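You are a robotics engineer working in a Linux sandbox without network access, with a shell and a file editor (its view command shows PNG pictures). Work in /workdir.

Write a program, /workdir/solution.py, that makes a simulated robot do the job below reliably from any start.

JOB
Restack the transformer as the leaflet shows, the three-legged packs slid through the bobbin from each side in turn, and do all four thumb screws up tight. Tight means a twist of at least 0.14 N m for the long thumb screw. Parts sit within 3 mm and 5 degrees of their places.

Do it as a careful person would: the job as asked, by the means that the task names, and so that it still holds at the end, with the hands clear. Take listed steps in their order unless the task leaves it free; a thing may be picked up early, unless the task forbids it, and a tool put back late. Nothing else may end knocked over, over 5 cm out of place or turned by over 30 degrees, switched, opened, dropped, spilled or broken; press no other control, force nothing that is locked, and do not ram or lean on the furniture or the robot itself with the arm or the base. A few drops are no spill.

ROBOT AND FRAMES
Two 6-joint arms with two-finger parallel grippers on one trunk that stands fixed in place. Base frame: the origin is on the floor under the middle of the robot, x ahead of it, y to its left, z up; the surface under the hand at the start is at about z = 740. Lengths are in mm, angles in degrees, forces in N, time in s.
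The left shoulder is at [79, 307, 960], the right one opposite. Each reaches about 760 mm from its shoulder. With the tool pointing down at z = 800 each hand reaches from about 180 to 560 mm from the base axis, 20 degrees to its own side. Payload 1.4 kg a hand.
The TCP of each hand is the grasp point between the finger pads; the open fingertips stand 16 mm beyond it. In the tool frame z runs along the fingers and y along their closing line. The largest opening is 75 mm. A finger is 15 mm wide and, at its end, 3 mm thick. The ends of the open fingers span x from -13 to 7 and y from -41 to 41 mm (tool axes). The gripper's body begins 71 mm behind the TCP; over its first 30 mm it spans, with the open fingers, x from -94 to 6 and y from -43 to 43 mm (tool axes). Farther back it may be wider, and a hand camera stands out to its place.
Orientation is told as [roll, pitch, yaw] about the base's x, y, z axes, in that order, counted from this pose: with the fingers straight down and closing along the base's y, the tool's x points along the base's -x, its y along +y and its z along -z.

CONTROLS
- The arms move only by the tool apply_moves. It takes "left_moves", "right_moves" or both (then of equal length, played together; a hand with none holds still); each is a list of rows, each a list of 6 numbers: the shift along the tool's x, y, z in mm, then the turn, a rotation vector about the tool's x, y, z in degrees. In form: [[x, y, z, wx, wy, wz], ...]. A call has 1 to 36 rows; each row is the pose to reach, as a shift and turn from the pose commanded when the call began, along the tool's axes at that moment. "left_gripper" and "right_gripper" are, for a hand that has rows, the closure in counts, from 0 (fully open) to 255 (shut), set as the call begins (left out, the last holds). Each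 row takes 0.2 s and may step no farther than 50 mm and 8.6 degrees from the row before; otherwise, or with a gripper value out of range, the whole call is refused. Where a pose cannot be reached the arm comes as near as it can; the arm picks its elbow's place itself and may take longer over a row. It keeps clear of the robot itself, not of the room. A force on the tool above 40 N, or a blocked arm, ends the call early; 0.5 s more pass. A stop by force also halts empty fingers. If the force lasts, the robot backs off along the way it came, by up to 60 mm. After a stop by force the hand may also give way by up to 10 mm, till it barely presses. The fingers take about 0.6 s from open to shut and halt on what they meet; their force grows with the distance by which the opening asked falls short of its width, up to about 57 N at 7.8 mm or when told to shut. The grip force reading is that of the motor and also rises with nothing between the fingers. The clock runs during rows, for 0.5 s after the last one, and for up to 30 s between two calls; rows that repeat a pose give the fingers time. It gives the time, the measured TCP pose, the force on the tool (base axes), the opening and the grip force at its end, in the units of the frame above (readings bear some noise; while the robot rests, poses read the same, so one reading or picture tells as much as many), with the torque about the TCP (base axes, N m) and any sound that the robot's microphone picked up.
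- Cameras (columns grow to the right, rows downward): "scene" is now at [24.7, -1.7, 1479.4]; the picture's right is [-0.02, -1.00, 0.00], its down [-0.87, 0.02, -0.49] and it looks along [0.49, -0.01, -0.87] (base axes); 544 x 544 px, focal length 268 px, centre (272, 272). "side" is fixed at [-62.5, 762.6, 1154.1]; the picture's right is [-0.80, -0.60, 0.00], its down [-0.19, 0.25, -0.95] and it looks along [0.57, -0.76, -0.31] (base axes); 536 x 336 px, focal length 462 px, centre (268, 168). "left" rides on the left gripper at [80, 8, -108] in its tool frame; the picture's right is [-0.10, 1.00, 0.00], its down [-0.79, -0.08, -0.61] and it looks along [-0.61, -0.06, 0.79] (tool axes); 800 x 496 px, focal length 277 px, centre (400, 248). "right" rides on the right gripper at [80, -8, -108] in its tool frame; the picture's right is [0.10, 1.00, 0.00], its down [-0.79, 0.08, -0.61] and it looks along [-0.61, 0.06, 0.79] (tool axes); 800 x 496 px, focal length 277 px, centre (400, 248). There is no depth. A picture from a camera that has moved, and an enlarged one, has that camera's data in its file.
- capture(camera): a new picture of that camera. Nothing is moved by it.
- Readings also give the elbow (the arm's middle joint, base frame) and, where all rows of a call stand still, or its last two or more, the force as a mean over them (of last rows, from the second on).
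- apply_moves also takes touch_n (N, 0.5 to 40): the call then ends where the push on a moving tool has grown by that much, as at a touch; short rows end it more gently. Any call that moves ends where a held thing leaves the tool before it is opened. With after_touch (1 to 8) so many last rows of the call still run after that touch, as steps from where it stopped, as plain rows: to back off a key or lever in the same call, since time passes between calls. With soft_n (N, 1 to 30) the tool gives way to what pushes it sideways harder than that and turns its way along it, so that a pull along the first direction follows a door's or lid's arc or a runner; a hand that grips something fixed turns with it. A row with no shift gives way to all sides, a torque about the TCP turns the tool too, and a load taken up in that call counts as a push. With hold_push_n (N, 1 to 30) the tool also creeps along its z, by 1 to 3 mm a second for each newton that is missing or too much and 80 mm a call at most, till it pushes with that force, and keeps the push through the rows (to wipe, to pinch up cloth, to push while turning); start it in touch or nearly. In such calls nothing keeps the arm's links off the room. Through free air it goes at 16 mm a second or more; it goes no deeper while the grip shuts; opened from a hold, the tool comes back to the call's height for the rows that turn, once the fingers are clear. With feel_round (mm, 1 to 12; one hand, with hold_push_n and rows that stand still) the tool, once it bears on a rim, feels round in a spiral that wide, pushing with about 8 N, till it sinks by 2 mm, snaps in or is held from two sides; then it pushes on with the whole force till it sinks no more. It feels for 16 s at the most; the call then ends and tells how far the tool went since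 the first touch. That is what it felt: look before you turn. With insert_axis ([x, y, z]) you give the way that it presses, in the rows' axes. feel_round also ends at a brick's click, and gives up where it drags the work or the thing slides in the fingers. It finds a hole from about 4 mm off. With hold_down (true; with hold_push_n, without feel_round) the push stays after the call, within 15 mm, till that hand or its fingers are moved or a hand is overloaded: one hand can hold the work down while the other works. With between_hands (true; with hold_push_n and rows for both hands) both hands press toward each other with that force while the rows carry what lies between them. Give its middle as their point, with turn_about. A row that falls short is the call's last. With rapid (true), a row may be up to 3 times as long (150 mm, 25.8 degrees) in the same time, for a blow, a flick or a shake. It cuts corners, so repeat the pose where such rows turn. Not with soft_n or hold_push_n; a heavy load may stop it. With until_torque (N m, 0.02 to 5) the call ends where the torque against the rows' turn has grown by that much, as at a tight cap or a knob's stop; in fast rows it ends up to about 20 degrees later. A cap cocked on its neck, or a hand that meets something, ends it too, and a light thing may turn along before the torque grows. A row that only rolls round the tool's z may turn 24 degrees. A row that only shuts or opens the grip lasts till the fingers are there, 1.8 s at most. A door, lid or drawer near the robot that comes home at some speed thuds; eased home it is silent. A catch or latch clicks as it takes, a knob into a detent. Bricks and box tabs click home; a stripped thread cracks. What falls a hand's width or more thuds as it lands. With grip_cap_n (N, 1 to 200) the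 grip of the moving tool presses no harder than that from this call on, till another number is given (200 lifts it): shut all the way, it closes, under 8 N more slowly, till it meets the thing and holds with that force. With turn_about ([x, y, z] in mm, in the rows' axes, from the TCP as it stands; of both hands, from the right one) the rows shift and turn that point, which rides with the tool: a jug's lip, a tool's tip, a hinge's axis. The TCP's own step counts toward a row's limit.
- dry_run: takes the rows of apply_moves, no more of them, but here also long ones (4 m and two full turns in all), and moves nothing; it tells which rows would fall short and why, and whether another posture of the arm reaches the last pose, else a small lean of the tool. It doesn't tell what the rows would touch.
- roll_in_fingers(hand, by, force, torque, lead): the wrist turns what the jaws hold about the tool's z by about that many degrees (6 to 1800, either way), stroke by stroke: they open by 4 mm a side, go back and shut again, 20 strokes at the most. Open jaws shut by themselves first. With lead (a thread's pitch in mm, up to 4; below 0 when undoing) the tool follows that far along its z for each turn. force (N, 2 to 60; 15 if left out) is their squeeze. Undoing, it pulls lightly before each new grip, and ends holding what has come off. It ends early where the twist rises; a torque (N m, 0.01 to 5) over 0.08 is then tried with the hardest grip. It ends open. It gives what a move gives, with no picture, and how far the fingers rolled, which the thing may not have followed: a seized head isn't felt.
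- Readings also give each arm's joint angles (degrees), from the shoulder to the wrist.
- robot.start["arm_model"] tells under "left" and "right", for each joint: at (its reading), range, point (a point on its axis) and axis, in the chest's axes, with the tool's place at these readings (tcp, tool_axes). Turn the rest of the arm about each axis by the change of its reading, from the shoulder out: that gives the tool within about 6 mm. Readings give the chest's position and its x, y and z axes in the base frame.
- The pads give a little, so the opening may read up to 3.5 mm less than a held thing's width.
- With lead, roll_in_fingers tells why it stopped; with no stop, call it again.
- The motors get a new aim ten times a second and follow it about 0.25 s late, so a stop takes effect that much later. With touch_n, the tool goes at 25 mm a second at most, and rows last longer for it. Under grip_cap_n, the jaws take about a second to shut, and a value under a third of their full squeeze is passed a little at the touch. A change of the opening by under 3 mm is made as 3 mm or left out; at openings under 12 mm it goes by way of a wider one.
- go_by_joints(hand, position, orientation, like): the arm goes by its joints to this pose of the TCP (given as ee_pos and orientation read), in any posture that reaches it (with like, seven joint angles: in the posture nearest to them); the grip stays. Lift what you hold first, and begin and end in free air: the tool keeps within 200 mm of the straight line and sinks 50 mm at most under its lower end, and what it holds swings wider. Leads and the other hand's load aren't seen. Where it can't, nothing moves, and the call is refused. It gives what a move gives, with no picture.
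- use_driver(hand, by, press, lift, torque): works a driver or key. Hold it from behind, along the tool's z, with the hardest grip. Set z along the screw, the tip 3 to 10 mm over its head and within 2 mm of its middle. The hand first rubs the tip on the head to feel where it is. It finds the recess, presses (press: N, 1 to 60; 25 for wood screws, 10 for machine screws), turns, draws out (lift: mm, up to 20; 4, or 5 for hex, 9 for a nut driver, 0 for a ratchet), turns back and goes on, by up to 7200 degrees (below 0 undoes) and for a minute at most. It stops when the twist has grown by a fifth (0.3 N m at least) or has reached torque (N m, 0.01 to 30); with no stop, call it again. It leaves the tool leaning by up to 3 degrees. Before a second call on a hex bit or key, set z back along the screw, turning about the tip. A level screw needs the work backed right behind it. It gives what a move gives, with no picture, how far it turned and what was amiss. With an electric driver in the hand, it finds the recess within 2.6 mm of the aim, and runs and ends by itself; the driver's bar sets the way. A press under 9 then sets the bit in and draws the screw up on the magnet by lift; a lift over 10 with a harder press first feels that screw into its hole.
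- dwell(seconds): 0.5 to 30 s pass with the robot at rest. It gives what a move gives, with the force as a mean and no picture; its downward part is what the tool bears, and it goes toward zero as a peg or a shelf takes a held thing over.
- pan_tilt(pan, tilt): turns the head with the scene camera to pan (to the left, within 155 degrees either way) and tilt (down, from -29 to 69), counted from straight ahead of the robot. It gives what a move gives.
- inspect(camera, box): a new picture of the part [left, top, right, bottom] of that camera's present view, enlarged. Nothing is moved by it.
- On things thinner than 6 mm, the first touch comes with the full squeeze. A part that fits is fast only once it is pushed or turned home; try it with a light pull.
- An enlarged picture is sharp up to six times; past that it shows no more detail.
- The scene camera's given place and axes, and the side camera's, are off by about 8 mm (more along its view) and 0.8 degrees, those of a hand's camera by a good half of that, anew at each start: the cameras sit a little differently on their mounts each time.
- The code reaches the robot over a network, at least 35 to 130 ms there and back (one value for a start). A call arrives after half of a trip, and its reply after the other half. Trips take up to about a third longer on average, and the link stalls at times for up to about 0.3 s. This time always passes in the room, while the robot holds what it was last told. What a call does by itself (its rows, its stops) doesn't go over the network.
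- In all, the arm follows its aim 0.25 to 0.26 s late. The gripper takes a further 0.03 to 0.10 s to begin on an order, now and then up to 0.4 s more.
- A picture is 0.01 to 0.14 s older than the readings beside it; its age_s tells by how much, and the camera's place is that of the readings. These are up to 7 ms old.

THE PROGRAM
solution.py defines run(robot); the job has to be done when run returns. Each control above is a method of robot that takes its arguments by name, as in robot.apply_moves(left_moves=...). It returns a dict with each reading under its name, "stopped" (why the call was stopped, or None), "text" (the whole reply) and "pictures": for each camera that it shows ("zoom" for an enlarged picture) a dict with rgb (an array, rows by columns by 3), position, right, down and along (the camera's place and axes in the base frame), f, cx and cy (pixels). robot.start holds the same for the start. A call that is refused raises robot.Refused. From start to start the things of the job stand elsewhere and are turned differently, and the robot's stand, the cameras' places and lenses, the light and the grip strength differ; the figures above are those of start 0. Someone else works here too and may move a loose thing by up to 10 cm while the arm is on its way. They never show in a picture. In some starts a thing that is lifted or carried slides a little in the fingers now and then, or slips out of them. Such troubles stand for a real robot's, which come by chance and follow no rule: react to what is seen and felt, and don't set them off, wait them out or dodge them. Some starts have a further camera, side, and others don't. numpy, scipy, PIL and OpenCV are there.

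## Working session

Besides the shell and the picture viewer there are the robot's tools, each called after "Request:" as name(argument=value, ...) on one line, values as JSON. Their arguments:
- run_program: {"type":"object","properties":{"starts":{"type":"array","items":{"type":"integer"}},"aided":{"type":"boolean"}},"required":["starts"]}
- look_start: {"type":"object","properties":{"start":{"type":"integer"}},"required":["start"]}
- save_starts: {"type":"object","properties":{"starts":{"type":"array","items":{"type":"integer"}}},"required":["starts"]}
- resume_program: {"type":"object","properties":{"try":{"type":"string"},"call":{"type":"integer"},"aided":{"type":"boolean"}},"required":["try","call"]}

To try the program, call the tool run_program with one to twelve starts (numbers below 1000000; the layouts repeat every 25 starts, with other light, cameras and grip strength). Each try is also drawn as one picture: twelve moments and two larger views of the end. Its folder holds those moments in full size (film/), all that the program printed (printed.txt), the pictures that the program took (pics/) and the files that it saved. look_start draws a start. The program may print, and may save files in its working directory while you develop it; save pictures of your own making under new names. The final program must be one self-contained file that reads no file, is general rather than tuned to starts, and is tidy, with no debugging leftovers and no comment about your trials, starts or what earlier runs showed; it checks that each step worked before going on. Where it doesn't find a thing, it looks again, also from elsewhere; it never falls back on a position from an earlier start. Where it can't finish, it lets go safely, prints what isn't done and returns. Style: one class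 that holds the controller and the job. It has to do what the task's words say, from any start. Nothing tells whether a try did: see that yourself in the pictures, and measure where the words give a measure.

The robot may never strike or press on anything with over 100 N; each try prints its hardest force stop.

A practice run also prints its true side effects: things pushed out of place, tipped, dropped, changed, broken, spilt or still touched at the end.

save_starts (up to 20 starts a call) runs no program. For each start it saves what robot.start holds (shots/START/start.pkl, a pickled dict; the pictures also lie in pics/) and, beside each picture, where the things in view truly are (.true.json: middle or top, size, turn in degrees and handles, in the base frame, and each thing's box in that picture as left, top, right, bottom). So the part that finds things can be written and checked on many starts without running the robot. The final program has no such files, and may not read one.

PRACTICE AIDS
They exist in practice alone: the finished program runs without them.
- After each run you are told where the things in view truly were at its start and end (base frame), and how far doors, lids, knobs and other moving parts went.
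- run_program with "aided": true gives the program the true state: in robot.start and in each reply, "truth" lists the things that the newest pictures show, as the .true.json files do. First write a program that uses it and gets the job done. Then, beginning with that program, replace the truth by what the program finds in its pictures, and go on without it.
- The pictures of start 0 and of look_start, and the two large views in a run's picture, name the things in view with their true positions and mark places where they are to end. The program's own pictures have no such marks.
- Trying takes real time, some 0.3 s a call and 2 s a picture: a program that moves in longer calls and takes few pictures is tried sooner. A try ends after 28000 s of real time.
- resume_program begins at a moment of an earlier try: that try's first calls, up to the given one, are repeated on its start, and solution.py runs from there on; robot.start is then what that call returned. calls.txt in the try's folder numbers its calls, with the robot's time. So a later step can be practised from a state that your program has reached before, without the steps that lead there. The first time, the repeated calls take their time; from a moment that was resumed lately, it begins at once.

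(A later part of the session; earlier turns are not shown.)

```bash
cd /workdir && cat src/parts.py
```

```text
# ---------------------------------------------------------------- the parts (mm; the work's origin is the top middle of the brass frame)
TABLE_Z, BOARD_Z, PLATE_Z, TABLE_EDGE_X, LEAFLET_X = -34.0, -22.0, -10.0, -205.0, 198.0
BOARD, PLATE, RACK = (-165, 144.5, -390, 390), (-49.8, 49.8, -69.8, 69.8), (95.3, 121.3, -304.3, -135.6)
HOLE_X, HOLE_Y, LAYER, STACK_Z, RAIL_HEIGHT = 27.5, 22.0, 8.0, 32.0, 7.0
HEAD_WIDTH, HEAD_HEIGHT, OPEN_ON_HEAD, THREAD = 18, 12, 32, 0.7
SEATED_Z, DROPPED_Z, RELEASE_Z = 54.2, 58.8, 76.0
AIMED_TWIST = 0.2  # N m beyond the joints' friction; 0.14 is asked for
LEVEL, HALF_TURNS = np.eye(3), [pose(turn(axis, angle)) for axis, angle in (("z", 0), ("z", 180), ("x", 180), ("y", 180))]


def foot_shape():
    edges = [prism(rect(-32.95, 32.95, -27.42, 27.42), PLATE_Z, 0), prism(rect(-22.1, 22.1, -16.8, 16.8)[::-1], PLATE_Z, 0, upright=0),
             prism(rect(-49.6, 49.6, -69.6, 69.6), -19.4, -10.8, -1, -0.3, 0, 3)]
    edges += [ring(sx * HOLE_X, sy * HOLE_Y, 0, 2.25) for sx in (1, -1) for sy in (1, -1)]
    walls = [rect(-33, -22.1, -27.45, 27.45), rect(22.1, 33, -27.45, 27.45), rect(-33, 33, 16.8, 27.45), rect(-33, 33, -27.45, -16.8)]
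    plate = solid([(x, y, z) for grow, z in ((-2, PLATE_Z), (0, PLATE_Z - 2), (0, BOARD_Z + 3)) for x, y in rect(-49.6 - grow, 49.6 + grow, -69.6 - grow, 69.6 + grow)])
    return shape(edges, [block(w, PLATE_Z, 0) for w in walls] + [plate])


def stack_shape():
    """The foot with the squared stack on it."""
    outline = rect(-32.92, 32.92, -27.42, 27.42)
    return shape([FOOT["edges"], prism(outline, 0, STACK_Z - 0.15, 1, 0, 0.7)], [block(outline, PLATE_Z, STACK_Z), FOOT["solids"][-1]])


def board_shape():
    edges = [prism(rect(*BOARD), TABLE_Z, BOARD_Z, 1, 0.2, 0, 5), prism(rect(*RACK), BOARD_Z, 18.5, 1, 0.6, 1, 3)]
    return shape(edges, [block(rect(*BOARD), TABLE_Z, BOARD_Z), block(rect(*RACK), BOARD_Z, 18.5)])


def room_shape():
    """The table and the leaflet behind the board."""
    leaflet = [(LEAFLET_X + dx + 0.48 * h, y, TABLE_Z + h) for dx in (0, 150) for y in (-300, 300) for h in (0, 290)]
    return shape([np.zeros((0, 13))], [block(rect(-260, 600, -1000, 1000), TABLE_Z - 60, TABLE_Z), solid(leaflet)])


def part(name, count, edges, solids, painted, rounds=(), **traits):
    """A loose part. Its grips are (site, closing axis, width, depths of the fingertips under the site, cost)."""
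    defaults = {"rests": [LEVEL], "twins": HALF_TURNS, "period": 180, "weight_at": (0, 0, 0), "long_axis": None, "force": 200, "rails": None,
                "pivot": 8.0, "release": 8}
    return shape(edges, solids, rounds, name=name, count=count, painted=np.array([s[0] for s in painted]), **{**defaults, **traits})


def rails_shape(*outlines):
    """The wooden strips on which a pack is laid out, in the pack's frame."""
    return shape([prism(r, -11, -4, 1, 0.3, 0.5, 2.5) for r in outlines], [block(r, -11, -4.4) for r in outlines])


def e_shape():
    W, H, a, b, back, t = 32.92, 21.92, 22.15, 10.85, 11.13, 3.83
    outline = [(-W, -H), (-a, -H), (-a, back), (-b, back), (-b, 1.1 - H), (1.1 - b, -H), (b - 1.1, -H), (b, 1.1 - H), (b, back),
               (a, back), (a, -H), (W, -H), (W, H), (-W, H)]
    solids = [block(r, -t, t) for r in (rect(-W, W, back, H), rect(-W, -a, -H, H), rect(a, W, -H, H), rect(-b, b, -H, H))]
    return part("three-legged pack", 4, [prism(outline, -t, t), ring(HOLE_X, 16.5, t, 2.75), ring(-HOLE_X, 16.5, t, 2.75)], solids, solids,
                marks=[(x, y, 0) for x in (-27, 27) for y in (-20, 16)], colour="steel", size=50, twins=HALF_TURNS[::3], period=360, grips=[((0, 2, 0), (1, 0, 0), 66, (1.7,), 0)],
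                rails=rails_shape(rect(-24, 24, 12.7, 18.7), rect(-24, 24, -13.8, -7.8)), pivot=3.0)


def i_shape():
    outline, t = rect(-32.9, 32.9, -5.23, 5.23), 3.83
    solids = [block(outline, -t, t)]
    return part("straight pack", 4, [prism(outline, -t, t), ring(HOLE_X, 0, t, 2.74), ring(-HOLE_X, 0, t, 2.74)], solids, solids,
                marks=[(x, 0, 0) for x in (-27, 27)], colour="steel", size=30, rests=[LEVEL, turn("x", 90), turn("x", -90)], long_axis=0, grips=[((0, 0, 0), (1, 0, 0), 66, (1.7,), 0)],
                rails=rails_shape(rect(-16, 16, -4, 4)), pivot=0.6)


def bobbin_shape():
    W, H, L, t, a, b, w, h = 21.5, 26.95, 16.05, 1.2, 11.87, 17.28, 21.0, 26.5
    tape = prism([(w - 4, -h), (w, 4 - h), (w, h - 4), (w - 4, h), (4 - w, h), (-w, h - 4), (-w, 4 - h), (4 - w, -h)], -5.1, 5.1, 1, 1, 0)
    tape[:, 9:12] = tape[:, 6:9]
    edges = [prism(rect(-W, W, -H, H), L - t, L, 0.7, 0.7, 0), prism(rect(-W, W, -H, H), -L, t - L, 0.7, 0.7, 0),
             prism(rect(-a, a, -b, b)[::-1], -L, L, 1, 1, 0), tape]
    solids = [block(r, z0, z1) for z0, z1, X, Y in ((L - t, L, W, H), (-L, t - L, W, H), (-L, L, w - 2, h - 2))
              for r in (rect(-X, -a, -Y, Y), rect(a, X, -Y, Y), rect(-X, X, b, Y), rect(-X, X, -Y, -b))]
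    upright = pose(turn("x", 90))
    grips = [((0, 0, 0), (0, 1, 0), 32, (-8,), 0), ((0, 0, 0), (1, 0, 0), 43, (-8,), 0.3), ((0, 0, 0), (0, 0, 1), 54, (-4,), 1)]
    return part("bobbin", 1, [moved_edges(upright, np.vstack(edges))], moved_solids(upright, solids), [block(rect(-w, w, -L, L), -h, h)],
                marks=[(x, y, z) for x in (-18, 18) for y in (-13, 13) for z in (-20, 20)], colour="coil", size=45, rests=[LEVEL, turn("x", 90), turn("y", 90)], grips=grips, force=20, pivot=3.0)


def bracket_shape():
    plate, fin = rect(-33, 33, -5, 10), rect(-21, 21, 8, 10)
    edges = [prism(plate, 0, 2, 1, 0.7, 0), prism(fin, 2, 14, 1, 0, 1), ring(HOLE_X, 0, 2, 2.75), ring(-HOLE_X, 0, 2, 2.75),
             ring(HOLE_X, 0, 0, 2.75, -1), ring(-HOLE_X, 0, 0, 2.75, -1)]
    solids = [block(plate, 0, 2), block(fin, 0, 14)]
    grips = [((x, 9, 8), (0, 1, 0), 2, (3, 1), abs(x) / 30) for x in (0, 10, -10)] + [((0, 2.5, 1), (1, 0, 0), 66, (3.5, 1), 1)]
    return part("bracket", 2, edges, solids, solids, marks=[(x, 0, 0) for x in (-27, 27)], colour="brass", size=30, rests=[LEVEL, turn("x", -90), turn("x", 135)],
                twins=HALF_TURNS[:1], period=360, weight_at=(0, 4.5, 3.3), long_axis=0, grips=grips, swell=0.08)


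def screw_shape():
    head, collar, shank = block(circle(0, 0, 8.4), -5.8, 5.8), block(circle(0, 0, 3.9, 8), -20, -6), block(circle(0, 0, 1.9, 6), -57, -20)
    edges = [rim(6 * s, 8.3, (90 * s, 45 * s), -1, 28) for s in (1, -1)] + [rim(5.35 * s, 8.9, (45 * s, 0), -1, 28) for s in (1, -1)]
    edges += [rim(6, 8.3, (90, 90), 0.3, 16), rim(-19.9, 4, (-90, 0), 0.6, 10), line((0, 0, -60), (0, 0, -20), (0, 0, 0), (0, 0, 0))]
    grips = [((0, 0, 0), None, 18, (5.5, 3.5), 0), ((0, 0, -14.5), None, 8, (3, 1.5), 2.5), ((0, 0, -29), None, 4, (2,), 4), ((0, 0, -45), None, 4, (2,), 5)]
    return part("thumb screw", 4, edges, [head, collar, shank], [head],
                [((0, 0, -5.3), 8.9, 8.9, 10.6, 1.0), ((0, 0, -20), 4.05, 4.05, 14, 1.0), ((0, 0, -57), 1.95, 1.95, 37, 0.8), ((0, 0, -60), 0.45, 1.85, 2.8, 1.0)],
                marks=[(0, 0, -60), (0, 0, -42)], colour="steel", size=18, rests=[turn("y", 90)], twins=HALF_TURNS[:1], period=360, weight_at=(0, 0, -12), long_axis=2, grips=grips, swell=0.15, release=14)


@lru_cache(maxsize=None)
def hand_shape(opening):
    """Fingers, gripper body, wrist and hand camera, in the tool's frame."""
    sections = ((16, -4.5, 0, 3), (-12, -31, 0.6, 7.8), (-36, -58, 2, 18), (-47, -94, 2.5, 23), (-62, -94, 3, 24))
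    solids, edges = [], []
    for s in (1, -1):
        corners = [[(x, s * (opening / 2 + y), z) for x in (x0, 6.5) for y in (inner, outer)] for z, x0, inner, outer in sections]
        solids += [solid(a + b, 0) for a, b in zip(corners, corners[1:])]
        edges += [line(a, b, (0, 0, 0), (0, 0, 0), gap=4) for a, b in zip(corners[0], corners[1])]
    camera = [np.array([80, y, -108]) + a * np.array([-0.61, 0, 0.79]) + d * np.array([-0.79, 0, -0.61])
              for y in (-26, 26) for a in (5, -26) for d in (-24, 24)]
    solids += [block(rect(-97, 8, -45, 45), -104, -62, 0), block(rect(-82, -6, -38, 38), -200, -100, 0), solid(camera, 0),
               block(rect(-10, 75, -24, 24), -160, -128, 0)]
    return shape(edges, solids)


@lru_cache(maxsize=None)
def hand_bulk(opening):
    return bulk([(hand_shape(opening), ORIGIN)])


def finger_outline(opening):
    """The outline of the fingers as their own camera sees it."""
    runs = (([(6, 3.04, 14), (6, 7.6, -11.95), (6, 23.58, -50.6)], 1.0, 1.5), ([(6, 0.8, 15.5), (6, 2.2, 15.5)], 2.0, 0.45),
            ([(-5.75, 0, 15), (-23.24, 0.34, -5), (-42.14, 1.76, -25)], 1.0, 2.2))
    edges = []
    for s in (1, -1):
        for points, weight, step in runs:
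            points = [(x, s * (opening / 2 + y), z) for x, y, z in points]
            edges += [line(a, b, (1, 0, 0), (1, 0, 0), weight, step) for a, b in zip(points, points[1:])]
    return shape(edges, [])


def joined(items, view, frame):
    """One model, with its origin at the frame, of all that the view should show of several models at their poses."""
    edges = [moved_edges(inv(frame) @ T, seen_edges(model, T, view)) for model, T in items]
    return {"edges": np.vstack(edges), "rounds": [], "solids": [s for model, T in items for s in moved_solids(inv(frame) @ T, model["solids"])]}


ORIGIN = np.eye(4)
PAD, FINGERTIP = np.array([0, 0, 12.5]), np.array([(6.2, 0, 15.7), (-4.2, 0, 15.7)])
FINGER_MARKS = np.array([(0, y, 14) for y in (-25, 25)] + [(0, 0, -30)], float)
SURE, LIKELY = 0.68, 0.45
FOOT, FIXTURE, ROOM = foot_shape(), board_shape(), room_shape()
STACK = stack_shape()
RACK_SHAPE = shape([prism(rect(*RACK), BOARD_Z, 18.5, gap=8)], FIXTURE["solids"][1:])
MAST = shape([np.zeros((0, 13))], [block(circle(0, 0, 90, 8), 0, 1600)])
LINK = shape([np.zeros((0, 13))], [block(circle(0, 0, 42, 8), -38, 38)])
BOBBIN, E_PACK, I_PACK, BRACKET, SCREW = KINDS = bobbin_shape(), e_shape(), i_shape(), bracket_shape(), screw_shape()


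def floor_height(points, board, inset=0.0):
    """The height of the table, the board (which lies at that pose) or the foot's plate under the points."""
    height = np.full(np.shape(points)[:-1], TABLE_Z)
    for (x0, x1, y0, y1), z, P in ((BOARD, BOARD_Z, move(inv(board), points)), (PLATE, PLATE_Z, points)):
        height[(P[..., 0] > x0 + inset) & (P[..., 0] < x1 - inset) & (P[..., 1] > y0 + inset) & (P[..., 1] < y1 - inset)] = z
    return height


def laid_down(kind, R, place, board):
    """The pose in which the part, turned by R, comes to rest with its origin over the place."""
    tilts = np.array([R])
    if kind["long_axis"] is not None:
        across = unit(np.cross([0, 0, 1], R[:, kind["long_axis"]]))
        tilts = Rot.from_rotvec(np.arange(-30, 31, 2.0)[:, None] * across, degrees=True).as_matrix() @ R
    points = kind["points"] @ tilts.transpose(0, 2, 1) + [place[0], place[1], 0]
    z = (floor_height(points, board) - points[..., 2]).max(1)
    best = np.argmin(z + tilts[:, 2] @ kind["weight_at"])
    return pose(tilts[best], (place[0], place[1], z[best]))


def twins_of(kind):
    """The turns after which a part looks and serves the same."""
    return [pose(turn("z", yaw)) for yaw in range(0, 360, 15)] if kind is SCREW else kind["twins"]


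def fit_part(kind, guesses, view, radius, spread, level=True, keep=3):
    """The best fit of a part near the guesses, with a score that also counts its colour."""
    def scored(fit):
        inside, border = np.ravel(colour_shares(kind, fit["T"], view, scale_for(view, fit["T"][:3, 3], 0.6)[0], 0))
        score = (fit["match"] + 0.3 * (inside - 0.6 * border)) * fit["count"] / (fit["count"] + 10)
        return dict(fit, score=score * min(1.0, 0.3 + 1.8 * inside))

    fits = [scored(refine(kind, T, [view], spread)) for T in search(kind, guesses, view, radius, level, keep=keep)]
    best = max(fits, key=lambda fit: fit["score"], default={"score": 0.0, "match": 0.0, "count": 0})
    return scored(polish(kind, best, [view], spread, best["T"])) if best["score"] > 0.3 else best


def find_parts(kind, view, known, count, board):
    """Fits of parts of a kind that the known solids don't explain, the best first; count tells how many are missing."""
    middle = on_level(view, np.array(view["rgb"].shape[1::-1]) / 2, BOARD_Z)
    seeds = blobs(view, kind["colour"], kind["size"], middle, [s for s in known if s is not FOOT["solids"][-1]])
    x, y, _ = move(inv(board), on_level(view, seeds, TABLE_Z)).T
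    fits = []
    for uv in seeds[(x > TABLE_EDGE_X) & (x < LEAFLET_X + 60) & (np.abs(y) < 510) & (ray_of(view, seeds)[:, 2] < -0.2)][:2 * count + 5]:
        place, best = on_level(view, uv, BOARD_Z + 8), {"score": 0.0}
        part_view = crop(view, place, 100, known)
        for rest in kind["rests"]:
            if best["score"] < SURE:
                rise = RAIL_HEIGHT if kind["rails"] and rest is LEVEL else 0.0
                place = on_level(view, uv, laid_down(kind, rest, place, board)[2, 3] + rise)
                guesses = [lifted(laid_down(kind, turn("z", yaw) @ rest, place, board), rise) for yaw in np.arange(0, kind["period"], 7.5)]
                fit = fit_part(kind, guesses, part_view, 0.4 * kind["size"] + 5, (8, 8, 3, 6, 6, 8))
                best = max(best, fit, key=lambda item: item["score"])
        fits.append(best)
        if sum(fit["score"] > SURE for fit in fits) > count:
            break
    found = []
    for fit in sorted(fits, key=lambda item: -item["score"]):
        if fit["score"] > LIKELY + 0.04 and fit["count"] > 35 and TABLE_EDGE_X < (inv(board) @ fit["T"])[0, 3] < LEAFLET_X - 12 and all(np.linalg.norm(fit["T"][:3, 3] - other["T"][:3, 3]) > 0.6 * kind["size"] for other in found):
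            found.append(fit)
    return found


def way_out(T):
    """The steepest way up in the plane of the fingers, for tool poses."""
    y = T[..., :3, 1]
    up = [0, 0, 1] - y * y[..., 2:]
    return up / np.linalg.norm(up, axis=-1, keepdims=True)


def top_grip(site, yaw, pitch):
    """The tool's pose with the pads beside a site and the fingertips just under it."""
    R = tool(yaw, pitch)[:3, :3]
    return pose(R, site + [0, 0, -3 - ((FINGERTIP - PAD) @ R.T)[:, 2].min()] - R @ PAD)


def pivoted(grip, most):
    """The grip as it would be if the part had swung between the pads, by up to so many degrees."""
    return [pose(None, PAD) @ pose(turn("y", angle)) @ pose(None, -PAD) @ grip for angle in range(-most, most + 1, 6)]


def face_grips(T):
    """Ways to take a screw by the two faces of its head, the fingers beside its collar: the tool's poses and their costs."""
    collar = move(T, [(x, y, z) for x, y in circle(0, 0, 3.8) for z in (-10, -13, -16)])
    for skew in (0, 9, -9, 18, -18):
        closing = turn("z", skew) @ unit(T[:3, 2] * [1, 1, 0.5])
        down = unit(closing * closing[2] - [0, 0, 1])
        for y in (closing, -closing):
            for pitch in range(-60, 10, 3):
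                R = np.array([np.cross(y, down), y, down]).T @ turn("y", pitch)
                for k, site in enumerate(((11.2, 0, 11), (11.2, 0, 15), (9.6, 0, 19.2), (1, 0, 20.6))):
                    P = pose(R, T[:3, 3] - R @ site)
                    if gap(move(inv(P), collar), hand_bulk(20), 1) > -0.8:
                        yield P, 4 + abs(skew) / 7 + 0.4 * k


def grip_options(kind, T, cornered):
    """Ways to take the part that lies at T: the tool's poses, and for each the part's width and a cost."""
    poses, widths, costs = [], [], []
    for site, axis, width, depths, price in kind["grips"]:
        if axis is None:
            lines = [(turn(T[:3, 2], roll) @ unit(np.cross([0, 0, 1], T[:3, 2])), abs(roll) / 20) for roll in (0, 14, -14, 28, -28)]
        else:
            lines = [(T[:3, :3] @ axis, 0.0)]
        for closing, extra in lines:
            if abs(closing[2]) > 0.6:
                continue
            down = unit(closing * closing[2] - [0, 0, 1])
            for y in (closing, -closing):
                for pitch in range(-50, 31, 8):
                    R = np.array([np.cross(y, down), y, down]).T @ turn("y", pitch)
                    lowest = ((FINGERTIP - PAD) @ R.T @ down).max()
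                    for k, depth in enumerate(depths):
                        poses.append(pose(R, move(T, site) - R @ PAD + (depth - lowest) * down))
                        widths.append(width)
                        costs.append(price + extra + 0.7 * k + ((pitch + 10) / 45) ** 2)
    for P, price in face_grips(T) if cornered else ():
        poses.append(P)
        widths.append(HEAD_HEIGHT)
        costs.append(price)
    return np.array(poses).reshape(-1, 4, 4), np.array(widths), np.array(costs)


def step_of(kind, goal, entry, outward=(0, 0, 0)):
    """A part's move: to the entry beside its place, then straight to the goal; the camera is best on the outward side."""
    poses = np.array([goal @ twin for twin in twins_of(kind)])
    return {"kind": kind, "poses": poses, "costs": np.zeros(len(poses)), "entry": np.array(entry, float), "outward": np.array(outward, float),
            "watched": kind is SCREW}


def leaflet_steps():
    """The bobbin; four layers, each a straight pack and a three-legged one from the other side; the two brackets; the four screws."""
    steps = [step_of(BOBBIN, pose(None, (0, 0, 17)), (0, 0, 12.5))]
    for layer, side in enumerate((1, -1, 1, -1)):
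        z, turned = LAYER * (layer + 0.5), turn("z", 90 + 90 * side)
        steps += [step_of(I_PACK, pose(None, (0, HOLE_Y * side, z)), (0, 5 * side, 5), (0, side, 0)),
                  step_of(E_PACK, pose(turned, (0, -5.5 * side, z)), (0, -35.3 * side, 1.2), (0, -side, 0))]
    for side in (1, -1):
        steps.append(step_of(BRACKET, pose(turn("z", 90 - 90 * side), (0, (HOLE_Y - 0.3) * side, STACK_Z)), (0, 4 * side, 5), (0, side, 0)))
    for x, y in ((1, -1), (1, 1), (-1, 1), (-1, -1)):
        steps.append(step_of(SCREW, pose(None, (x * HOLE_X, y * HOLE_Y, RELEASE_Z)), (0, 0, 21)))
    return steps
```

```bash
cd /workdir && sed -n 1,300p src/job.py
```

```text
class Restacker:
    """The controller of the two arms, and the job of restacking the transformer."""

    def __init__(self, robot):
        self.robot, self.reply, self.mishaps = robot, robot.start, (RuntimeError, ValueError, robot.Refused)
        pictures = robot.start["pictures"]
        self.command = {h: read_pose(self.reply, h) for h in SIDE}
        self.in_step = {h: False for h in SIDE}
        self.mounts = {h: inv(self.command[h]) @ camera_pose(pictures[h]) for h in SIDE}
        self.lenses = {c: make_view(pictures[c], ORIGIN) for c in ("left", "right", "scene")}
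        self.scene_pose = ORIGIN
        self.foot_guess = pose(None, [460, 30, TABLE_HEIGHT - TABLE_Z])
        self.errors = np.zeros(len(ERROR_SPREAD))
        self.sightings = {h: [] for h in SIDE}
        self.finger_fits = {}
        self.fix = {h: ORIGIN for h in SIDE}
        self.slack = {h: np.zeros(6) for h in SIDE}
        self.play = {h: 0.0 for h in SIDE}
        self.things, self.ghosts, self.rails, self.board, self.work = [], [], [], ORIGIN, FOOT
        self.held, self.retreat, self.ready, self.flush = None, None, False, False

    # ------------------------------------------------------------ where the hands truly are
    def own_errors(self, hand, errors=None):
        """Joint offsets (6), the camera mount's error (6) and the sag of the joints that bear weight (4)."""
        errors = self.errors if errors is None else errors
        return errors[6:22] if hand == "left" else errors[22:38]

    def foot_pose(self, errors=None):
        return twisted(self.foot_guess, (self.errors if errors is None else errors)[:6])

    def mount(self, hand, errors=None):
        return twisted(self.mounts[hand], self.own_errors(hand, errors)[6:12])

    def joint_errors(self, hand, q, errors=None):
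        own, a = self.own_errors(hand, errors), np.radians(q)
        forearm, wrist = a[..., 1] + a[..., 2] - 0.24, a[..., 1] + a[..., 2] + a[..., 3]
        load = np.stack([np.sin(a[..., 1]) - 0.7, np.sin(forearm) - 0.9, np.sin(wrist), np.cos(a[..., 4])], -1)
        offsets = np.zeros(np.shape(q)) + own[:6]
        offsets[..., 1:5] += own[12:16] * load
        return offsets

    def modelled(self, hand, q, errors=None):
        """The tool's pose in the work's frame at these joint readings."""
        return inv(self.foot_pose(errors)) @ forward(hand, q + self.joint_errors(hand, q, errors))

    def joints(self, hand):
        """The joint readings, the first with its gear's play taken up."""
        return inverse(hand, read_pose(self.reply, hand)) + [self.play[hand], 0, 0, 0, 0, 0]

    def tool_pose(self, hand):
        return self.fix[hand] @ self.modelled(hand, self.joints(hand))

    def joints_for(self, hand, T):
        q = inverse(hand, self.foot_pose() @ inv(self.fix[hand]) @ T)
        return q - self.joint_errors(hand, q)

    def opening(self, hand):
        return self.reply[hand + "_opening"]

    def calibrate(self):
        """Solves for the arms' and cameras' errors from all sightings of the foot and of the fingers."""
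        def misses(errors):
            out = [errors / ERROR_SPREAD]
            for hand, seen in self.sightings.items():
                if seen:
                    T = self.modelled(hand, np.array([s["q"] for s in seen]), errors) @ self.mount(hand, errors)
                    T = T @ np.array([s["foot"] for s in seen])
                    out.append(np.einsum("nij,nj->ni", np.array([s["weight"] for s in seen]), np.c_[T[:, :3, 3], rotvec(T)]).ravel())
                if hand in self.finger_fits:
                    tool_in_camera, weight = self.finger_fits[hand]
                    out.append(weight @ twist(self.mount(hand, errors) @ tool_in_camera, ORIGIN))
            return np.concatenate(out)

        for step in range(3):
            r = misses(self.errors)
            J = np.array([misses(self.errors + 1e-3 * e) - r for e in np.eye(len(self.errors))]).T / 1e-3
            w = np.ones(len(r)) if step == 0 else 1 / np.sqrt(1 + (r / 2) ** 2)
            w[:len(self.errors)] = 1
            self.errors = self.errors - np.linalg.solve(J.T @ (J * w[:, None]), J.T @ (w * r))
        self.fix = {h: ORIGIN for h in SIDE}

    def add_sighting(self, hand, view, fit):
        q = self.joints(hand)
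        T = self.modelled(hand, q + np.vstack([np.zeros(6), np.diag(JOINT_PLAY)]))
        T = T[1:] @ inv(T[0])
        play = np.c_[T[:, :3, 3], rotvec(T)]
        spread = np.linalg.inv(fit["info"]) + play.T @ play + np.diag([0.15, 0.15, 0.15, 0.05, 0.05, 0.05]) ** 2
        self.sightings[hand].append({"q": q, "foot": inv(view["T"]) @ fit["T"], "weight": np.linalg.cholesky(np.linalg.inv(spread)).T})
        self.calibrate()

    # ------------------------------------------------------------ motion
    def send(self, hand, angles, **options):
        """Plays rows of joint commands; tells whether all of them were played."""
        commands, link, speed = [self.command[hand]], self.joints(hand)[0], 0.0
        for q in np.clip(angles, LIMITS[:, 0] + 2, LIMITS[:, 1]):
            start, end = commands[-1], forward(hand, q)
            d = twist(end, start)
            n = int(max(np.linalg.norm(d[:3]) / 49, np.linalg.norm(d[3:]) / 8.55) / (3 if options.get("rapid") else 1)) + 1
            commands += [between(start, end, k / n) for k in range(1, n + 1)]
            moved = np.clip(link, q[0] - LAG[0], q[0] + LAG[0]) - link
            link, speed = link + moved, moved if abs(moved) > 0.01 else speed
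        link += 2 * BACKLASH * np.sign(speed) * np.clip(2 * abs(speed) - 0.8, 0, 1)
        for i in range(1, len(commands), 36):
            back = inv(self.command[hand])
            rows = [[float(v) for v in twist(back @ T, ORIGIN)] for T in commands[i:i + 36]]
            self.reply = self.robot.apply_moves(**{hand + "_moves": rows}, **options)
            self.command[hand] = commands[i:i + 36][-1]
            if self.reply["stopped"] or "out of reach" in self.reply["text"]:
                log('STOP', self.reply["stopped"], self.reply["text"][:300].replace('\n', ' | '), np.round(self.joints(hand)))  #D
                self.command[hand], self.in_step[hand], self.play[hand] = read_pose(self.reply, hand), False, 0.0
                return False
        self.play[hand] = float(np.clip(link - inverse(hand, read_pose(self.reply, hand))[0], -BACKLASH, BACKLASH))
        return True

    def follow(self, hand, path, **options):
        """Leads the joints through the readings, each commanded ahead by as much as friction holds it back."""
        if (path[-1] < LIMITS[:, 0] + 2).any() or (path[-1] > LIMITS[:, 1]).any():
            raise RuntimeError("a pose is out of the %s arm's reach" % hand)
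        angles, q = [], self.joints(hand)
        lead = np.clip(inverse(hand, self.command[hand]) - self.slack[hand] - q, -LAG, LAG)
        for goal in path:
            lead, q = np.clip(lead + 10 * (goal - q), -LAG, LAG), goal
            angles.append(q + lead + self.slack[hand])
        return self.send(hand, angles, **options)

    def glide(self, hand, *poses, step=12.0, **options):
        """Moves the tool through the poses on straight lines."""
        path = [self.tool_pose(hand)]
        for end in poses:
            start = path[-1]
            d = twist(end, start)
            n = int(max(np.linalg.norm(d[:3]) / step, np.linalg.norm(d[3:]) / 8)) + 1
            path += [between(start, end, k / n) for k in range(1, n + 1)]
        if not self.follow(hand, self.joints_for(hand, np.array(path[1:])), **options):
            raise RuntimeError("the %s arm was stopped: %s" % (hand, self.reply["stopped"]))

    def resume_step(self, hand):
        """Gives the arm an absolute command, so that the commanded pose is known again."""
        if not self.in_step[hand]:
            T = read_pose(self.reply, hand)
            try:
                self.reply = self.robot.go_by_joints(hand=hand, position=self.reply[hand + "_ee_pos"],
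                                                     orientation=self.reply[hand + "_orientation"])
            except self.robot.Refused:
                log('REFUSED resume')  #D
                return
            self.command[hand], self.in_step[hand] = T, True

    def swing(self, hand, *joint_goals):
        """Moves the joints evenly through the given readings."""
        path = [self.joints(hand)]
        for goal in joint_goals:
            T = forward(hand, np.linspace(path[-1], goal, 21))
            shift = np.linalg.norm(np.diff(T[:, :3, 3], axis=0), axis=1).max()
            angle = np.linalg.norm(rotvec(T[1:] @ np.linalg.inv(T[:-1])), axis=1).max()
            n = int(20 * max(shift / (30 if self.holds(hand) else 45), angle / 8.2)) + 1
            path += list(np.linspace(path[-1], goal, n + 1)[1:])
        self.slack[hand] = np.zeros(6)
        if not self.follow(hand, path[1:] + path[-1:]):
            raise RuntimeError("the %s arm was stopped: %s" % (hand, self.reply["stopped"]))

    def miss(self, hand, T, marks):
        """How far, along each axis, the tool's marks are at the most from where T puts them."""
        return np.abs(move(T, marks) - move(self.tool_pose(hand), marks)).max(0)

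    def learn(self, hand, T):
        """Corrects the later commands by the miss of a move to T; a small miss is mostly chance."""
        size = np.linalg.norm(twist(T, self.tool_pose(hand))) ** 2
        change = 0.8 * size / (size + 0.6) * (self.joints_for(hand, T) - self.joints(hand))
        self.slack[hand] = np.clip(self.slack[hand] + change, -SLACK_LIMIT, SLACK_LIMIT)

    def approach(self, hand, T, run_up, tolerance, marks=FINGER_MARKS, tries=4):
        """Comes to a pose from one side, anew till the tool's marks rest within the tolerance; tells whether they do."""
        start = shifted(T, run_up)
        for attempt in range(tries):
            self.glide(hand, start, start, between(start, T, 0.4), between(start, T, 0.75), T)
            self.learn(hand, T)
            if (self.miss(hand, T, marks) < tolerance).all():
                return True
        return False

    def jaws(self, hand, opening, rows=None, **options):
        """Opens or shuts the fingers, the joints commanded to where they rest."""
        rows = rows or 1 + int(abs(opening - self.opening(hand)) / 25)
        self.send(hand, [self.joints(hand) + self.slack[hand]] * rows, **closure(hand, opening), **options)
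        return self.opening(hand)

    # ------------------------------------------------------------ room to move
    def holds(self, hand):
        return self.held is not None and self.held["hand"] == hand

    def hand_items(self, hand, T=None):
        """The hand's shape and that of its load, with their poses."""
        T = self.tool_pose(hand) if T is None else T
        load = [(self.held["kind"], T @ self.held["grip"])] if self.holds(hand) else []
        return [(hand_shape(round(self.opening(hand))), T)] + load

    def arm_points(self, hand, q):
        links = move(inv(self.foot_pose()), forward(hand, q, links=True))
        return np.vstack([np.linspace(a, b, 6) for a, b in zip(links[1:], links[2:])])

    def arm_solids(self, hand, T):
        """The solids of the hand, its fingers near shut, and of its arm, with the tool at T."""
        links = [(corners + p, planes - np.outer(planes[:, :3] @ p, [0, 0, 0, 1]))
                 for p in self.arm_points(hand, self.joints_for(hand, T)) for corners, planes in LINK["solids"]]
        return moved_solids(T, hand_shape(HEAD_WIDTH)["solids"]) + links

    def pose_of(self, thing):
        return self.tool_pose(thing["hand"]) @ thing["grip"] if thing is self.held else thing["T"]

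    def items(self, *without):
        return [(t["kind"], self.pose_of(t)) for t in self.things if not any(t is other for other in without)]

    def surroundings(self, hand=None, without=None):
        """All that a hand must keep off, the other arm too if the hand is named; the floors count a little lower than they are."""
        items = [(model, lifted(self.board, -1.0)) for model in (ROOM, FIXTURE)] + [(self.work, ORIGIN), (MAST, inv(self.foot_pose()))]
        items += self.rails + self.items(without, self.held)
        if hand:
            other = OTHER[hand]
            items += self.hand_items(other) + [(LINK, pose(None, p)) for p in self.arm_points(other, self.joints(other))]
        return bulk(items)

    def room_at(self, hand, body, T, world, far=15.0):
        """The clearance of the hand and the arm with the tool at T."""
        arm = gap(self.arm_points(hand, self.joints_for(hand, T)), world, 45 + far) - 45
        return min(clearance(body, T, world, far), arm)

    def route(self, hand, goal, margin):
        """Joint goals that lead to the goal's readings over all obstacles."""
        world, body = self.surroundings(hand), bulk(self.hand_items(hand, ORIGIN))
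        ends = [self.joints(hand), goal]
        poses = [self.fix[hand] @ self.modelled(hand, q) for q in ends]
        needs = [min(margin, clearance(body, T, world, margin) - 1.5) for T in poses]
        best = None
        for height, inward in ((-99, 0), (50, 0), (80, 0), (110, 0), (140, 30), (180, 60), (220, 120)):
            path = list(ends)
            for k, T in enumerate(poses):
                if T[2, 3] < height - 10:
                    back = unit(np.r_[move(inv(self.foot_pose()), [60, 300 * SIDE[hand], 0])[:2] - T[:2, 3], 0])
                    via = self.joints_for(hand, shifted(T, inward * back + [0, 0, height - T[2, 3]]))
                    path.insert(len(path) - 1, np.clip(via, LIMITS[:, 0] + [4, 4, 20, 4, 4, 4], LIMITS[:, 1] - 4))
            steps = np.vstack([np.linspace(a, b, int(np.abs(b - a).max() / 4 + np.abs(b - a)[:3].max() / 2) + 2) for a, b in zip(path, path[1:])])
            worst = margin
            for q, T in zip(steps, self.fix[hand] @ self.modelled(hand, steps)):
                need = min([margin] + [n + 0.15 * np.linalg.norm(twist(T, end)) for n, end in zip(needs, poses)])
                worst = min(worst, clearance(body, T, world, margin) - need, gap(self.arm_points(hand, q), world, 60) - 45, trunk_gap(q) - 10)
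                if best and worst < best[0]:
                    break
            if best is None or worst > best[0]:
                best = worst, path[1:]
            if worst >= 0:
                break
        if best[0] < -0.7 * margin:
            raise RuntimeError("no free way for the %s hand" % hand)
        return best[1]

    def travel(self, hand, T, margin=15.0):
        self.resume_step(hand)
        if np.linalg.norm(twist(T, self.tool_pose(hand))) > 90:
            self.fix[hand] = ORIGIN
        self.swing(hand, *self.route(hand, self.joints_for(hand, T), margin))

    def park(self, hand):
        rest = inv(self.foot_pose()) @ tool(20 * SIDE[hand], 0, 0, [250, 520 * SIDE[hand], 1000])
        if np.linalg.norm(twist(rest, self.tool_pose(hand))) > 40:
            self.travel(hand, rest, 25)

    def park_both(self):
        """Parks the hands; one that has no free way goes after the other."""
        with suppress(RuntimeError):
            self.park("left")
        self.park("right")
        self.park("left")

    # ------------------------------------------------------------ looking
    def cover(self, camera):
        """The solids of the hands that may stand in a camera's way."""
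        return [s for hand in SIDE for model, T in self.hand_items(hand)[:1]
                for s in moved_solids(T, model["solids"][:9] if hand == camera else model["solids"])]

    def eye(self, camera):
        return self.scene_pose if camera == "scene" else self.tool_pose(camera) @ self.mount(camera)

    def picture(self, camera, points, margin=8.0):
        """A view of the camera, enlarged to hold the points and margin mm round them."""
        lens = dict(self.lenses[camera], T=self.eye(camera))
        full = np.array(lens["rgb"].shape[1::-1])
        uv, depth = project(lens, points)
        pad = margin * lens["f"] / max(depth.mean(), 50)
        low, high = np.clip(uv.min(0) - pad, 0, full), np.clip(uv.max(0) + pad, 0, full)
        size = full * np.clip(((high - low) / full).max(), 1 / 6, 1)
        corner = np.clip((low + high - size) / 2, 0, full - size)
        reply = self.robot.inspect(camera=camera, box=[int(v) for v in np.r_[corner, corner + size]])
        return make_view(reply["pictures"]["zoom"], lens["T"], self.cover(camera))

    def overview(self):
        """Enlarged tiles of the scene camera over the whole board, joined into one view."""
        uv = project(dict(self.lenses["scene"], T=self.scene_pose), move(self.board, [(x, y, BOARD_Z) for x in (-205, 215) for y in (-490, 490)]))[0]
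```

```bash
cd /workdir && sed -n 301,540p src/job.py
```

```text
        low, high = np.clip(uv.min(0), 0, 544), np.clip(uv.max(0), 0, 544)
        counts = np.ceil((high - low) / 105).astype(int)
        size = int(((high - low) / counts).max())
        left, top = np.clip((low + high - counts * size) / 2, 0, 544 - counts * size).astype(int).tolist()
        tiles = [[self.robot.inspect(camera="scene", box=[u, v, u + size, v + size])["pictures"]["zoom"]
                  for u in range(left, left + counts[0] * size, size)] for v in range(top, top + counts[1] * size, size)]
        whole = dict(tiles[0][0], rgb=np.vstack([np.hstack([tile["rgb"] for tile in row]) for row in tiles]))
        return make_view(whole, self.scene_pose, self.cover("scene"))

    def viewpoints(self, hand, target, distances, heights=(35, 50, 65, 80)):
        """Reachable tool poses from which the hand's camera looks at the target past its fingers."""
        poses = []
        for height in heights:
            for heading in range(0, 360, 20):
                towards = turn("z", heading) @ turn("y", height)
                for spin in (0, 45, -45, 90, -90):
                    R = towards @ turn("x", spin) @ turn("y", -76) @ DOWN
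                    poses += [pose(R, target - d * towards[:, 0] - R @ self.mount(hand)[:3, 3]) for d in distances]
        poses = np.array(poses)
        q = self.joints_for(hand, poses)
        return poses[reserve(q) > 6], q[reserve(q) > 6]

    def viewpoint(self, hand, points, cost, distances=(190, 240), blockers=(), margin=20.0, heights=(35, 50, 65, 80)):
        """The cheapest free pose for a look at the points; cost takes the sight line's direction and the joint angles."""
        target = points.mean(0)
        world, body = self.surroundings(hand), bulk(self.hand_items(hand, ORIGIN))
        poses, q = self.viewpoints(hand, target, distances, heights)
        eyes = (poses @ self.mount(hand))[:, :3, 3]
        costs = np.array([cost(unit(target - eye), angles) + np.linalg.norm(target - eye) / 200 for eye, angles in zip(eyes, q)])
        best, choice = np.inf, None
        for i in np.argsort(costs):
            if costs[i] >= best:
                break
            total = costs[i] + 8 * hidden(points, eyes[i], in_line(blockers, eyes[i], target, 50)).mean()
            if total < best and self.room_at(hand, body, poses[i], world, margin) > margin - 0.01:
                best, choice = total, poses[i]
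        return choice

    def part_solids(self, *without):
        return [s for model, T in self.items(*without) for s in moved_solids(T, model["solids"])]

    def fixed_solids(self):
        return self.work["solids"] + moved_solids(self.board, RACK_SHAPE["solids"])

    def known_solids(self, without=None):
        return self.fixed_solids() + self.part_solids(without)

    def fit_foot(self, view, radius):
        """Where the foot shows in the view, at most radius mm from where it should; once all the screws are in, they help."""
        view, screws = crop(view, ORIGIN[:3, 3], 130, self.part_solids()), self.placed(SCREW)
        model = joined([(STACK, ORIGIN)] + [(SCREW, t["T"]) for t in screws], view, ORIGIN) if len(screws) == SCREW["count"] else self.work
        spread = np.array([0.5, 0.5, 0.5, 0.12, 0.12, 0.15]) * radius
        guesses = [ORIGIN]
        if radius > 12:
            guesses = [pose(turn("z", yaw), step * unit(view["T"][:3, 3])) for yaw in (-6, -3, 0, 3, 6) for step in (-12, 0, 12)]
        starts = search(model, guesses, view, radius, grain=1.0 if radius > 12 else 0.6, keep=3 if radius > 12 else 1)
        reaches = (3, 2, 1.5, 1, 0.6, 0.4, 0.3) if radius > 5 else (1.5, 1, 0.6, 0.4, 0.3)
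        fits = [refine(model, T, [view], spread, ORIGIN, reaches) for T in starts + ([ORIGIN] if radius < 12 else [])]
        return max(fits, key=lambda fit: fit["match"], default={"match": 0.0, "count": 0, "T": ORIGIN})

    def fit_foot_on_board(self, view, guesses, radius):
        """Where the foot stands near the guesses, in a view of the scene camera."""
        view = crop(view, guesses[0][:3, 3], 130 + radius, self.part_solids())
        fits = [refine(self.work, T, [view], (3, 3, 0.3, 0.05, 0.05, 1.5), None, (3, 2, 1.2, 0.8, 0.6))
                for T in guesses[:1] + search(self.work, guesses, view, radius, True, 0.8, 2)]
        return max(fits, key=lambda fit: evidence(fit) - min(15, 4 * np.linalg.norm(fit["T"][:3, 3] - guesses[0][:3, 3])))

    def follow_foot(self, view):
        """Takes the work's frame along if the foot has been shifted on the board."""
        fit = self.fit_foot_on_board(view, [pose(turn("z", yaw)) for yaw in (0, 4, -4)], 10)
        for uv in () if trusted(fit) else blobs(view, "blue", 110, ORIGIN[:3, 3])[:2]:
            place = on_level(view, uv, PLATE_Z) * [1, 1, 0]
            fit = max(fit, self.fit_foot_on_board(view, [pose(turn("z", yaw), place) for yaw in range(-40, 41, 4)], 65), key=evidence)
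        log('  foot', round(fit["match"], 2), fit["count"], twist(fit["T"], ORIGIN))  #D
        x, y, _, _, _, yaw = twist(fit["T"], ORIGIN)
        if trusted(fit) and np.linalg.norm([x, y, 1.5 * yaw]) > 1.8:
            shift = pose(turn("z", yaw), (x, y, 0))
            self.foot_guess = twisted(self.foot_pose() @ shift, -self.errors[:6])
            self.scene_pose, self.board, self.fix = inv(shift) @ self.scene_pose, inv(shift) @ self.board, {h: ORIGIN for h in SIDE}
            self.rails = [(model, inv(shift) @ T) for model, T in self.rails]
            for thing in self.things:
                thing["T"] = thing["T"] if thing["placed"] else inv(shift) @ thing["T"]
            view["T"], view["cover"] = self.scene_pose, self.cover("scene")

    def anchor(self, hand, view, T):
        """Corrects the hand's pose, and the view's, by the pose T at which the work was seen."""
        self.fix[hand] = inv(T) @ self.fix[hand]
        view["T"], view["cover"] = self.eye(hand), self.cover(hand)

    def find_foot(self):
        """Finds the foot with the scene camera, which sets the work's frame."""
        for pan, tilt in ((0, 58), (12, 52), (-12, 64)):
            self.reply = self.robot.pan_tilt(pan=pan, tilt=tilt)
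            picture = self.robot.capture(camera="scene")["pictures"]["scene"]
            camera = camera_pose(picture)
            whole = make_view(picture, camera)
            for uv in blobs(whole, "blue", 110, self.foot_guess[:3, 3])[:4]:
                place = on_level(whole, uv, TABLE_HEIGHT - TABLE_Z + PLATE_Z) - [0, 0, PLATE_Z]
                self.scene_pose = inv(pose(None, place)) @ camera
                view = dict(self.picture("scene", FOOT["points"], 75), cover=[])
                starts = search(FOOT, [pose(turn("z", yaw)) for yaw in range(-12, 13, 4)], view, 70, grain=1.2, keep=4)
                fit = max((refine(FOOT, T, [view], (20, 20, 20, 0.6, 0.6, 2), None, (3, 2, 1.5, 1, 0.6, 0.4)) for T in starts),
                          key=lambda item: item["match"], default={"match": 0.0})
                log('foot', place, fit["match"])  #D
                if fit["match"] > 0.55:
                    self.scene_pose = inv(fit["T"]) @ self.scene_pose
                    middle = project(whole, place + fit["T"][:3, 3])[0]
                    self.foot_guess = pose(turn("z", rotvec(fit["T"])[2]), on_level(whole, middle, place[2]))
                    return
        raise RuntimeError("the transformer's foot was not found")

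    def survey(self):
        """Looks over the whole board with the scene camera, the arms out of the way."""
        self.park_both()
        view = self.overview()
        self.follow_foot(view)
        self.notice(view, 6, KINDS)

    def settled(self, kind, T, view):
        """A part's seen pose, right way up and moved along the line of sight till it rests on its floor or its rails."""
        T = max((T @ twin for twin in kind["twins"]), key=lambda twin: round(twin[2, 2], 3))
        floors = floor_height(move(T, kind["points"]), self.board, 1.5)
        if kind["rails"] and T[2, 2] > 0.98 and np.ptp(floors) == 0:
            T = pose(turn("z", bearing(T[:3, 0])), T[:3, 3])
        height, ray = (move(T, kind["points"])[:, 2] - floors).min(), unit(T[:3, 3] - view["T"][:3, 3])
        if kind["rails"] and (height > RAIL_HEIGHT / 2 or not self.rails or any(np.linalg.norm((T - R)[:2, 3]) < 8 for _, R in self.rails)):
            height -= RAIL_HEIGHT
        return shifted(T, ray * height / max(-ray[2], 0.5)) if abs(height) < 6 else T

    def refit(self, thing, view, radius):
        """The score and the pose of a loose part's fit near its known pose."""
        kind, T = thing["kind"], thing["T"]
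        guesses = [pose(turn("z", yaw) @ T[:3, :3], T[:3, 3]) for yaw in ((-7, -3, 0, 3, 7) if radius > 6 else (-2.5, 0, 2.5))]
        tilt = 0.5 if kind["rails"] and T[2, 2] == 1 else 5.0
        fit = fit_part(kind, guesses, crop(view, T[:3, 3], 75 + radius, self.known_solids(thing)), radius, (4, 4, 2, tilt, tilt, 8), keep=3)
        log('  refit', kind["name"], round(fit["score"], 2), fit["count"], twist(fit.get("T", T), T))  #D
        return fit["score"], self.settled(kind, fit.get("T", T), view)

    def in_view(self, thing, view):
        """The share of the part that the view should show."""
        points = move(thing["T"], thing["kind"]["points"][::4])
        uv, depth = project(view, points)
        inside = (depth > 20) & (uv > 0).all(1) & (uv < view["rgb"].shape[1::-1]).all(1)
        blockers = in_line(view["cover"] + self.known_solids(thing), view["T"][:3, 3], thing["T"][:3, 3], 65)
        return float((inside & ~hidden(points, view["T"][:3, 3], blockers)).mean())

    def missing(self, kind):
        return 0 if self.work is STACK and kind["rails"] else kind["count"] - sum(t["kind"] is kind for t in self.things)

    def notice(self, view, radius, kinds):
        """Brings the list of loose parts up to date with a view."""
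        for thing in [t for t in self.things if not t["placed"] and t is not self.held]:
            share = self.in_view(thing, view)
            if share > 0.45:
                score, T = self.refit(thing, view, radius)
                if score > LIKELY:
                    thing["T"] = T
                elif share > 0.75:
                    self.things = [t for t in self.things if t is not thing]
        self.discover(view, kinds)

    def discover(self, view, kinds):
        """Lists the missing parts that a view shows; a place where a part was sought in vain counts for less."""
        for kind in kinds:
            known = self.known_solids() + moved_solids(self.board, ROOM["solids"][1:])
            for fit in find_parts(kind, view, known, self.missing(kind), self.board) if self.missing(kind) else ():
                T = self.settled(kind, fit["T"], view)
                doubt = sum(np.linalg.norm(T[:3, 3] - place) < 15 for place in self.ghosts)
                overlap = -gap(move(T, kind["points"]), bulk([(self.work, ORIGIN), (RACK_SHAPE, self.board)] + self.items()), 1)
                log('  found', kind["name"], round(fit["score"], 2), twist(T, ORIGIN), doubt, round(overlap, 1), self.missing(kind))  #D
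                if self.missing(kind) and fit["score"] - 0.15 * doubt > LIKELY and overlap < 1.8:
                    self.things.append({"kind": kind, "T": T, "placed": False})
        keep(self, view, 'notice')  #D

    def calibrate_fingers(self, hand):
        """Finds the fingers in their own camera's pictures, at two openings."""
        T, known = ORIGIN, np.diag(1 / np.array([6, 6, 8, 0.7, 0.7, 0.7]) ** 2)
        for opening in (40, 75):
            outline = finger_outline(self.jaws(hand, opening, 4))
            view = self.picture(hand, move(self.tool_pose(hand), outline["points"]), 14)
            view["T"], view["cover"] = self.mount(hand), []
            starts = [T]
            if opening < 75:
                starts = search(outline, [pose(None, step * unit(view["T"][:3, 3])) for step in (-10, -5, 0, 5, 10)], view, 14, keep=4)
            fit = max((refine(outline, start, [view], known, T, (2.5, 1.6, 1, 0.6, 0.4, 0.3)) for start in starts), key=lambda item: item["match"])
            log(hand, 'fingers', round(fit["match"], 2), twist(fit["T"], ORIGIN))  #D
            if fit["match"] < 0.45:
                return
            T, known = fit["T"], fit["info"]
        spread = np.linalg.inv(known) + np.diag([0.1, 0.1, 0.1, 0.2, 0.1, 0.1]) ** 2
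        self.finger_fits[hand] = inv(self.mount(hand)) @ T, np.linalg.cholesky(np.linalg.inv(spread)).T
        self.calibrate()

    def calibrate_arm(self, hand):
        """Looks at the foot from several postures, each as unlike the earlier ones as can be."""
        tried, frame = [], np.array([(x, y, 0.0) for x in (-30, 0, 30) for y in (-25, 0, 25)])

        def cost(direction, q):
            if not tried:
                return np.abs(q[3:] - [45, 90, 0]).sum() / 40 + abs(direction[2] + 0.85)
            strain = np.maximum(np.abs(q[3:] - [50, 90, 0]) - [45, 40, 100], 0).sum()
            return (strain - min(np.linalg.norm((q - other) * [2, 2, 1, 1, 1.3, 0.5]) for other in tried)) / 25

        while len(self.sightings[hand]) < 5 and len(tried) < 9:
            first = len(self.sightings[hand]) < 2
            T = self.viewpoint(hand, frame, cost, (240,) if first else (200,), self.part_solids(), 45 if first else 25, (50, 65, 80))
            if T is None:
                break
            self.travel(hand, T, 40 if first else 25)
            tried.append(self.joints(hand))
            if hand not in self.finger_fits:
                self.calibrate_fingers(hand)
            view = self.picture(hand, FOOT["points"], 30 if first else 10)
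            fit = self.fit_foot(view, 35 if first else 14)
            log(hand, 'sight', round(fit["match"], 2), twist(fit["T"], ORIGIN), tried[-1].round())  #D
            if fit["match"] > 0.55:
                self.add_sighting(hand, view, fit)
        if len(self.sightings[hand]) < 3:
            raise RuntimeError("the %s hand's camera doesn't find the foot" % hand)
        self.park(hand)

    def set_up(self):
        """Finds the foot, the board and the parts, and learns the errors of the arms and their cameras."""
        self.park_both()
        if not self.rails:
            self.find_foot()
            view = self.overview()
            fit = refine(joined([(FOOT, ORIGIN), (FIXTURE, ORIGIN)], view, ORIGIN), ORIGIN, [view], (2, 2, 4, 0.6, 0.6, 0.6), None, (5, 3, 2, 1.2, 0.8))
            log('survey', fit["match"], twist(fit["T"], ORIGIN))  #D
            if fit["match"] > 0.4:
                view["T"] = self.scene_pose = inv(fit["T"]) @ self.scene_pose
            self.notice(view, 6, KINDS)
            self.rails = [(t["kind"]["rails"], pose(turn("z", bearing(t["T"][:3, 0])), (*t["T"][:2, 3], BOARD_Z + 11)))
                          for t in self.things if t["kind"]["rails"]]
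        for hand in SIDE:
            self.calibrate_arm(hand)
        self.ready = True
```

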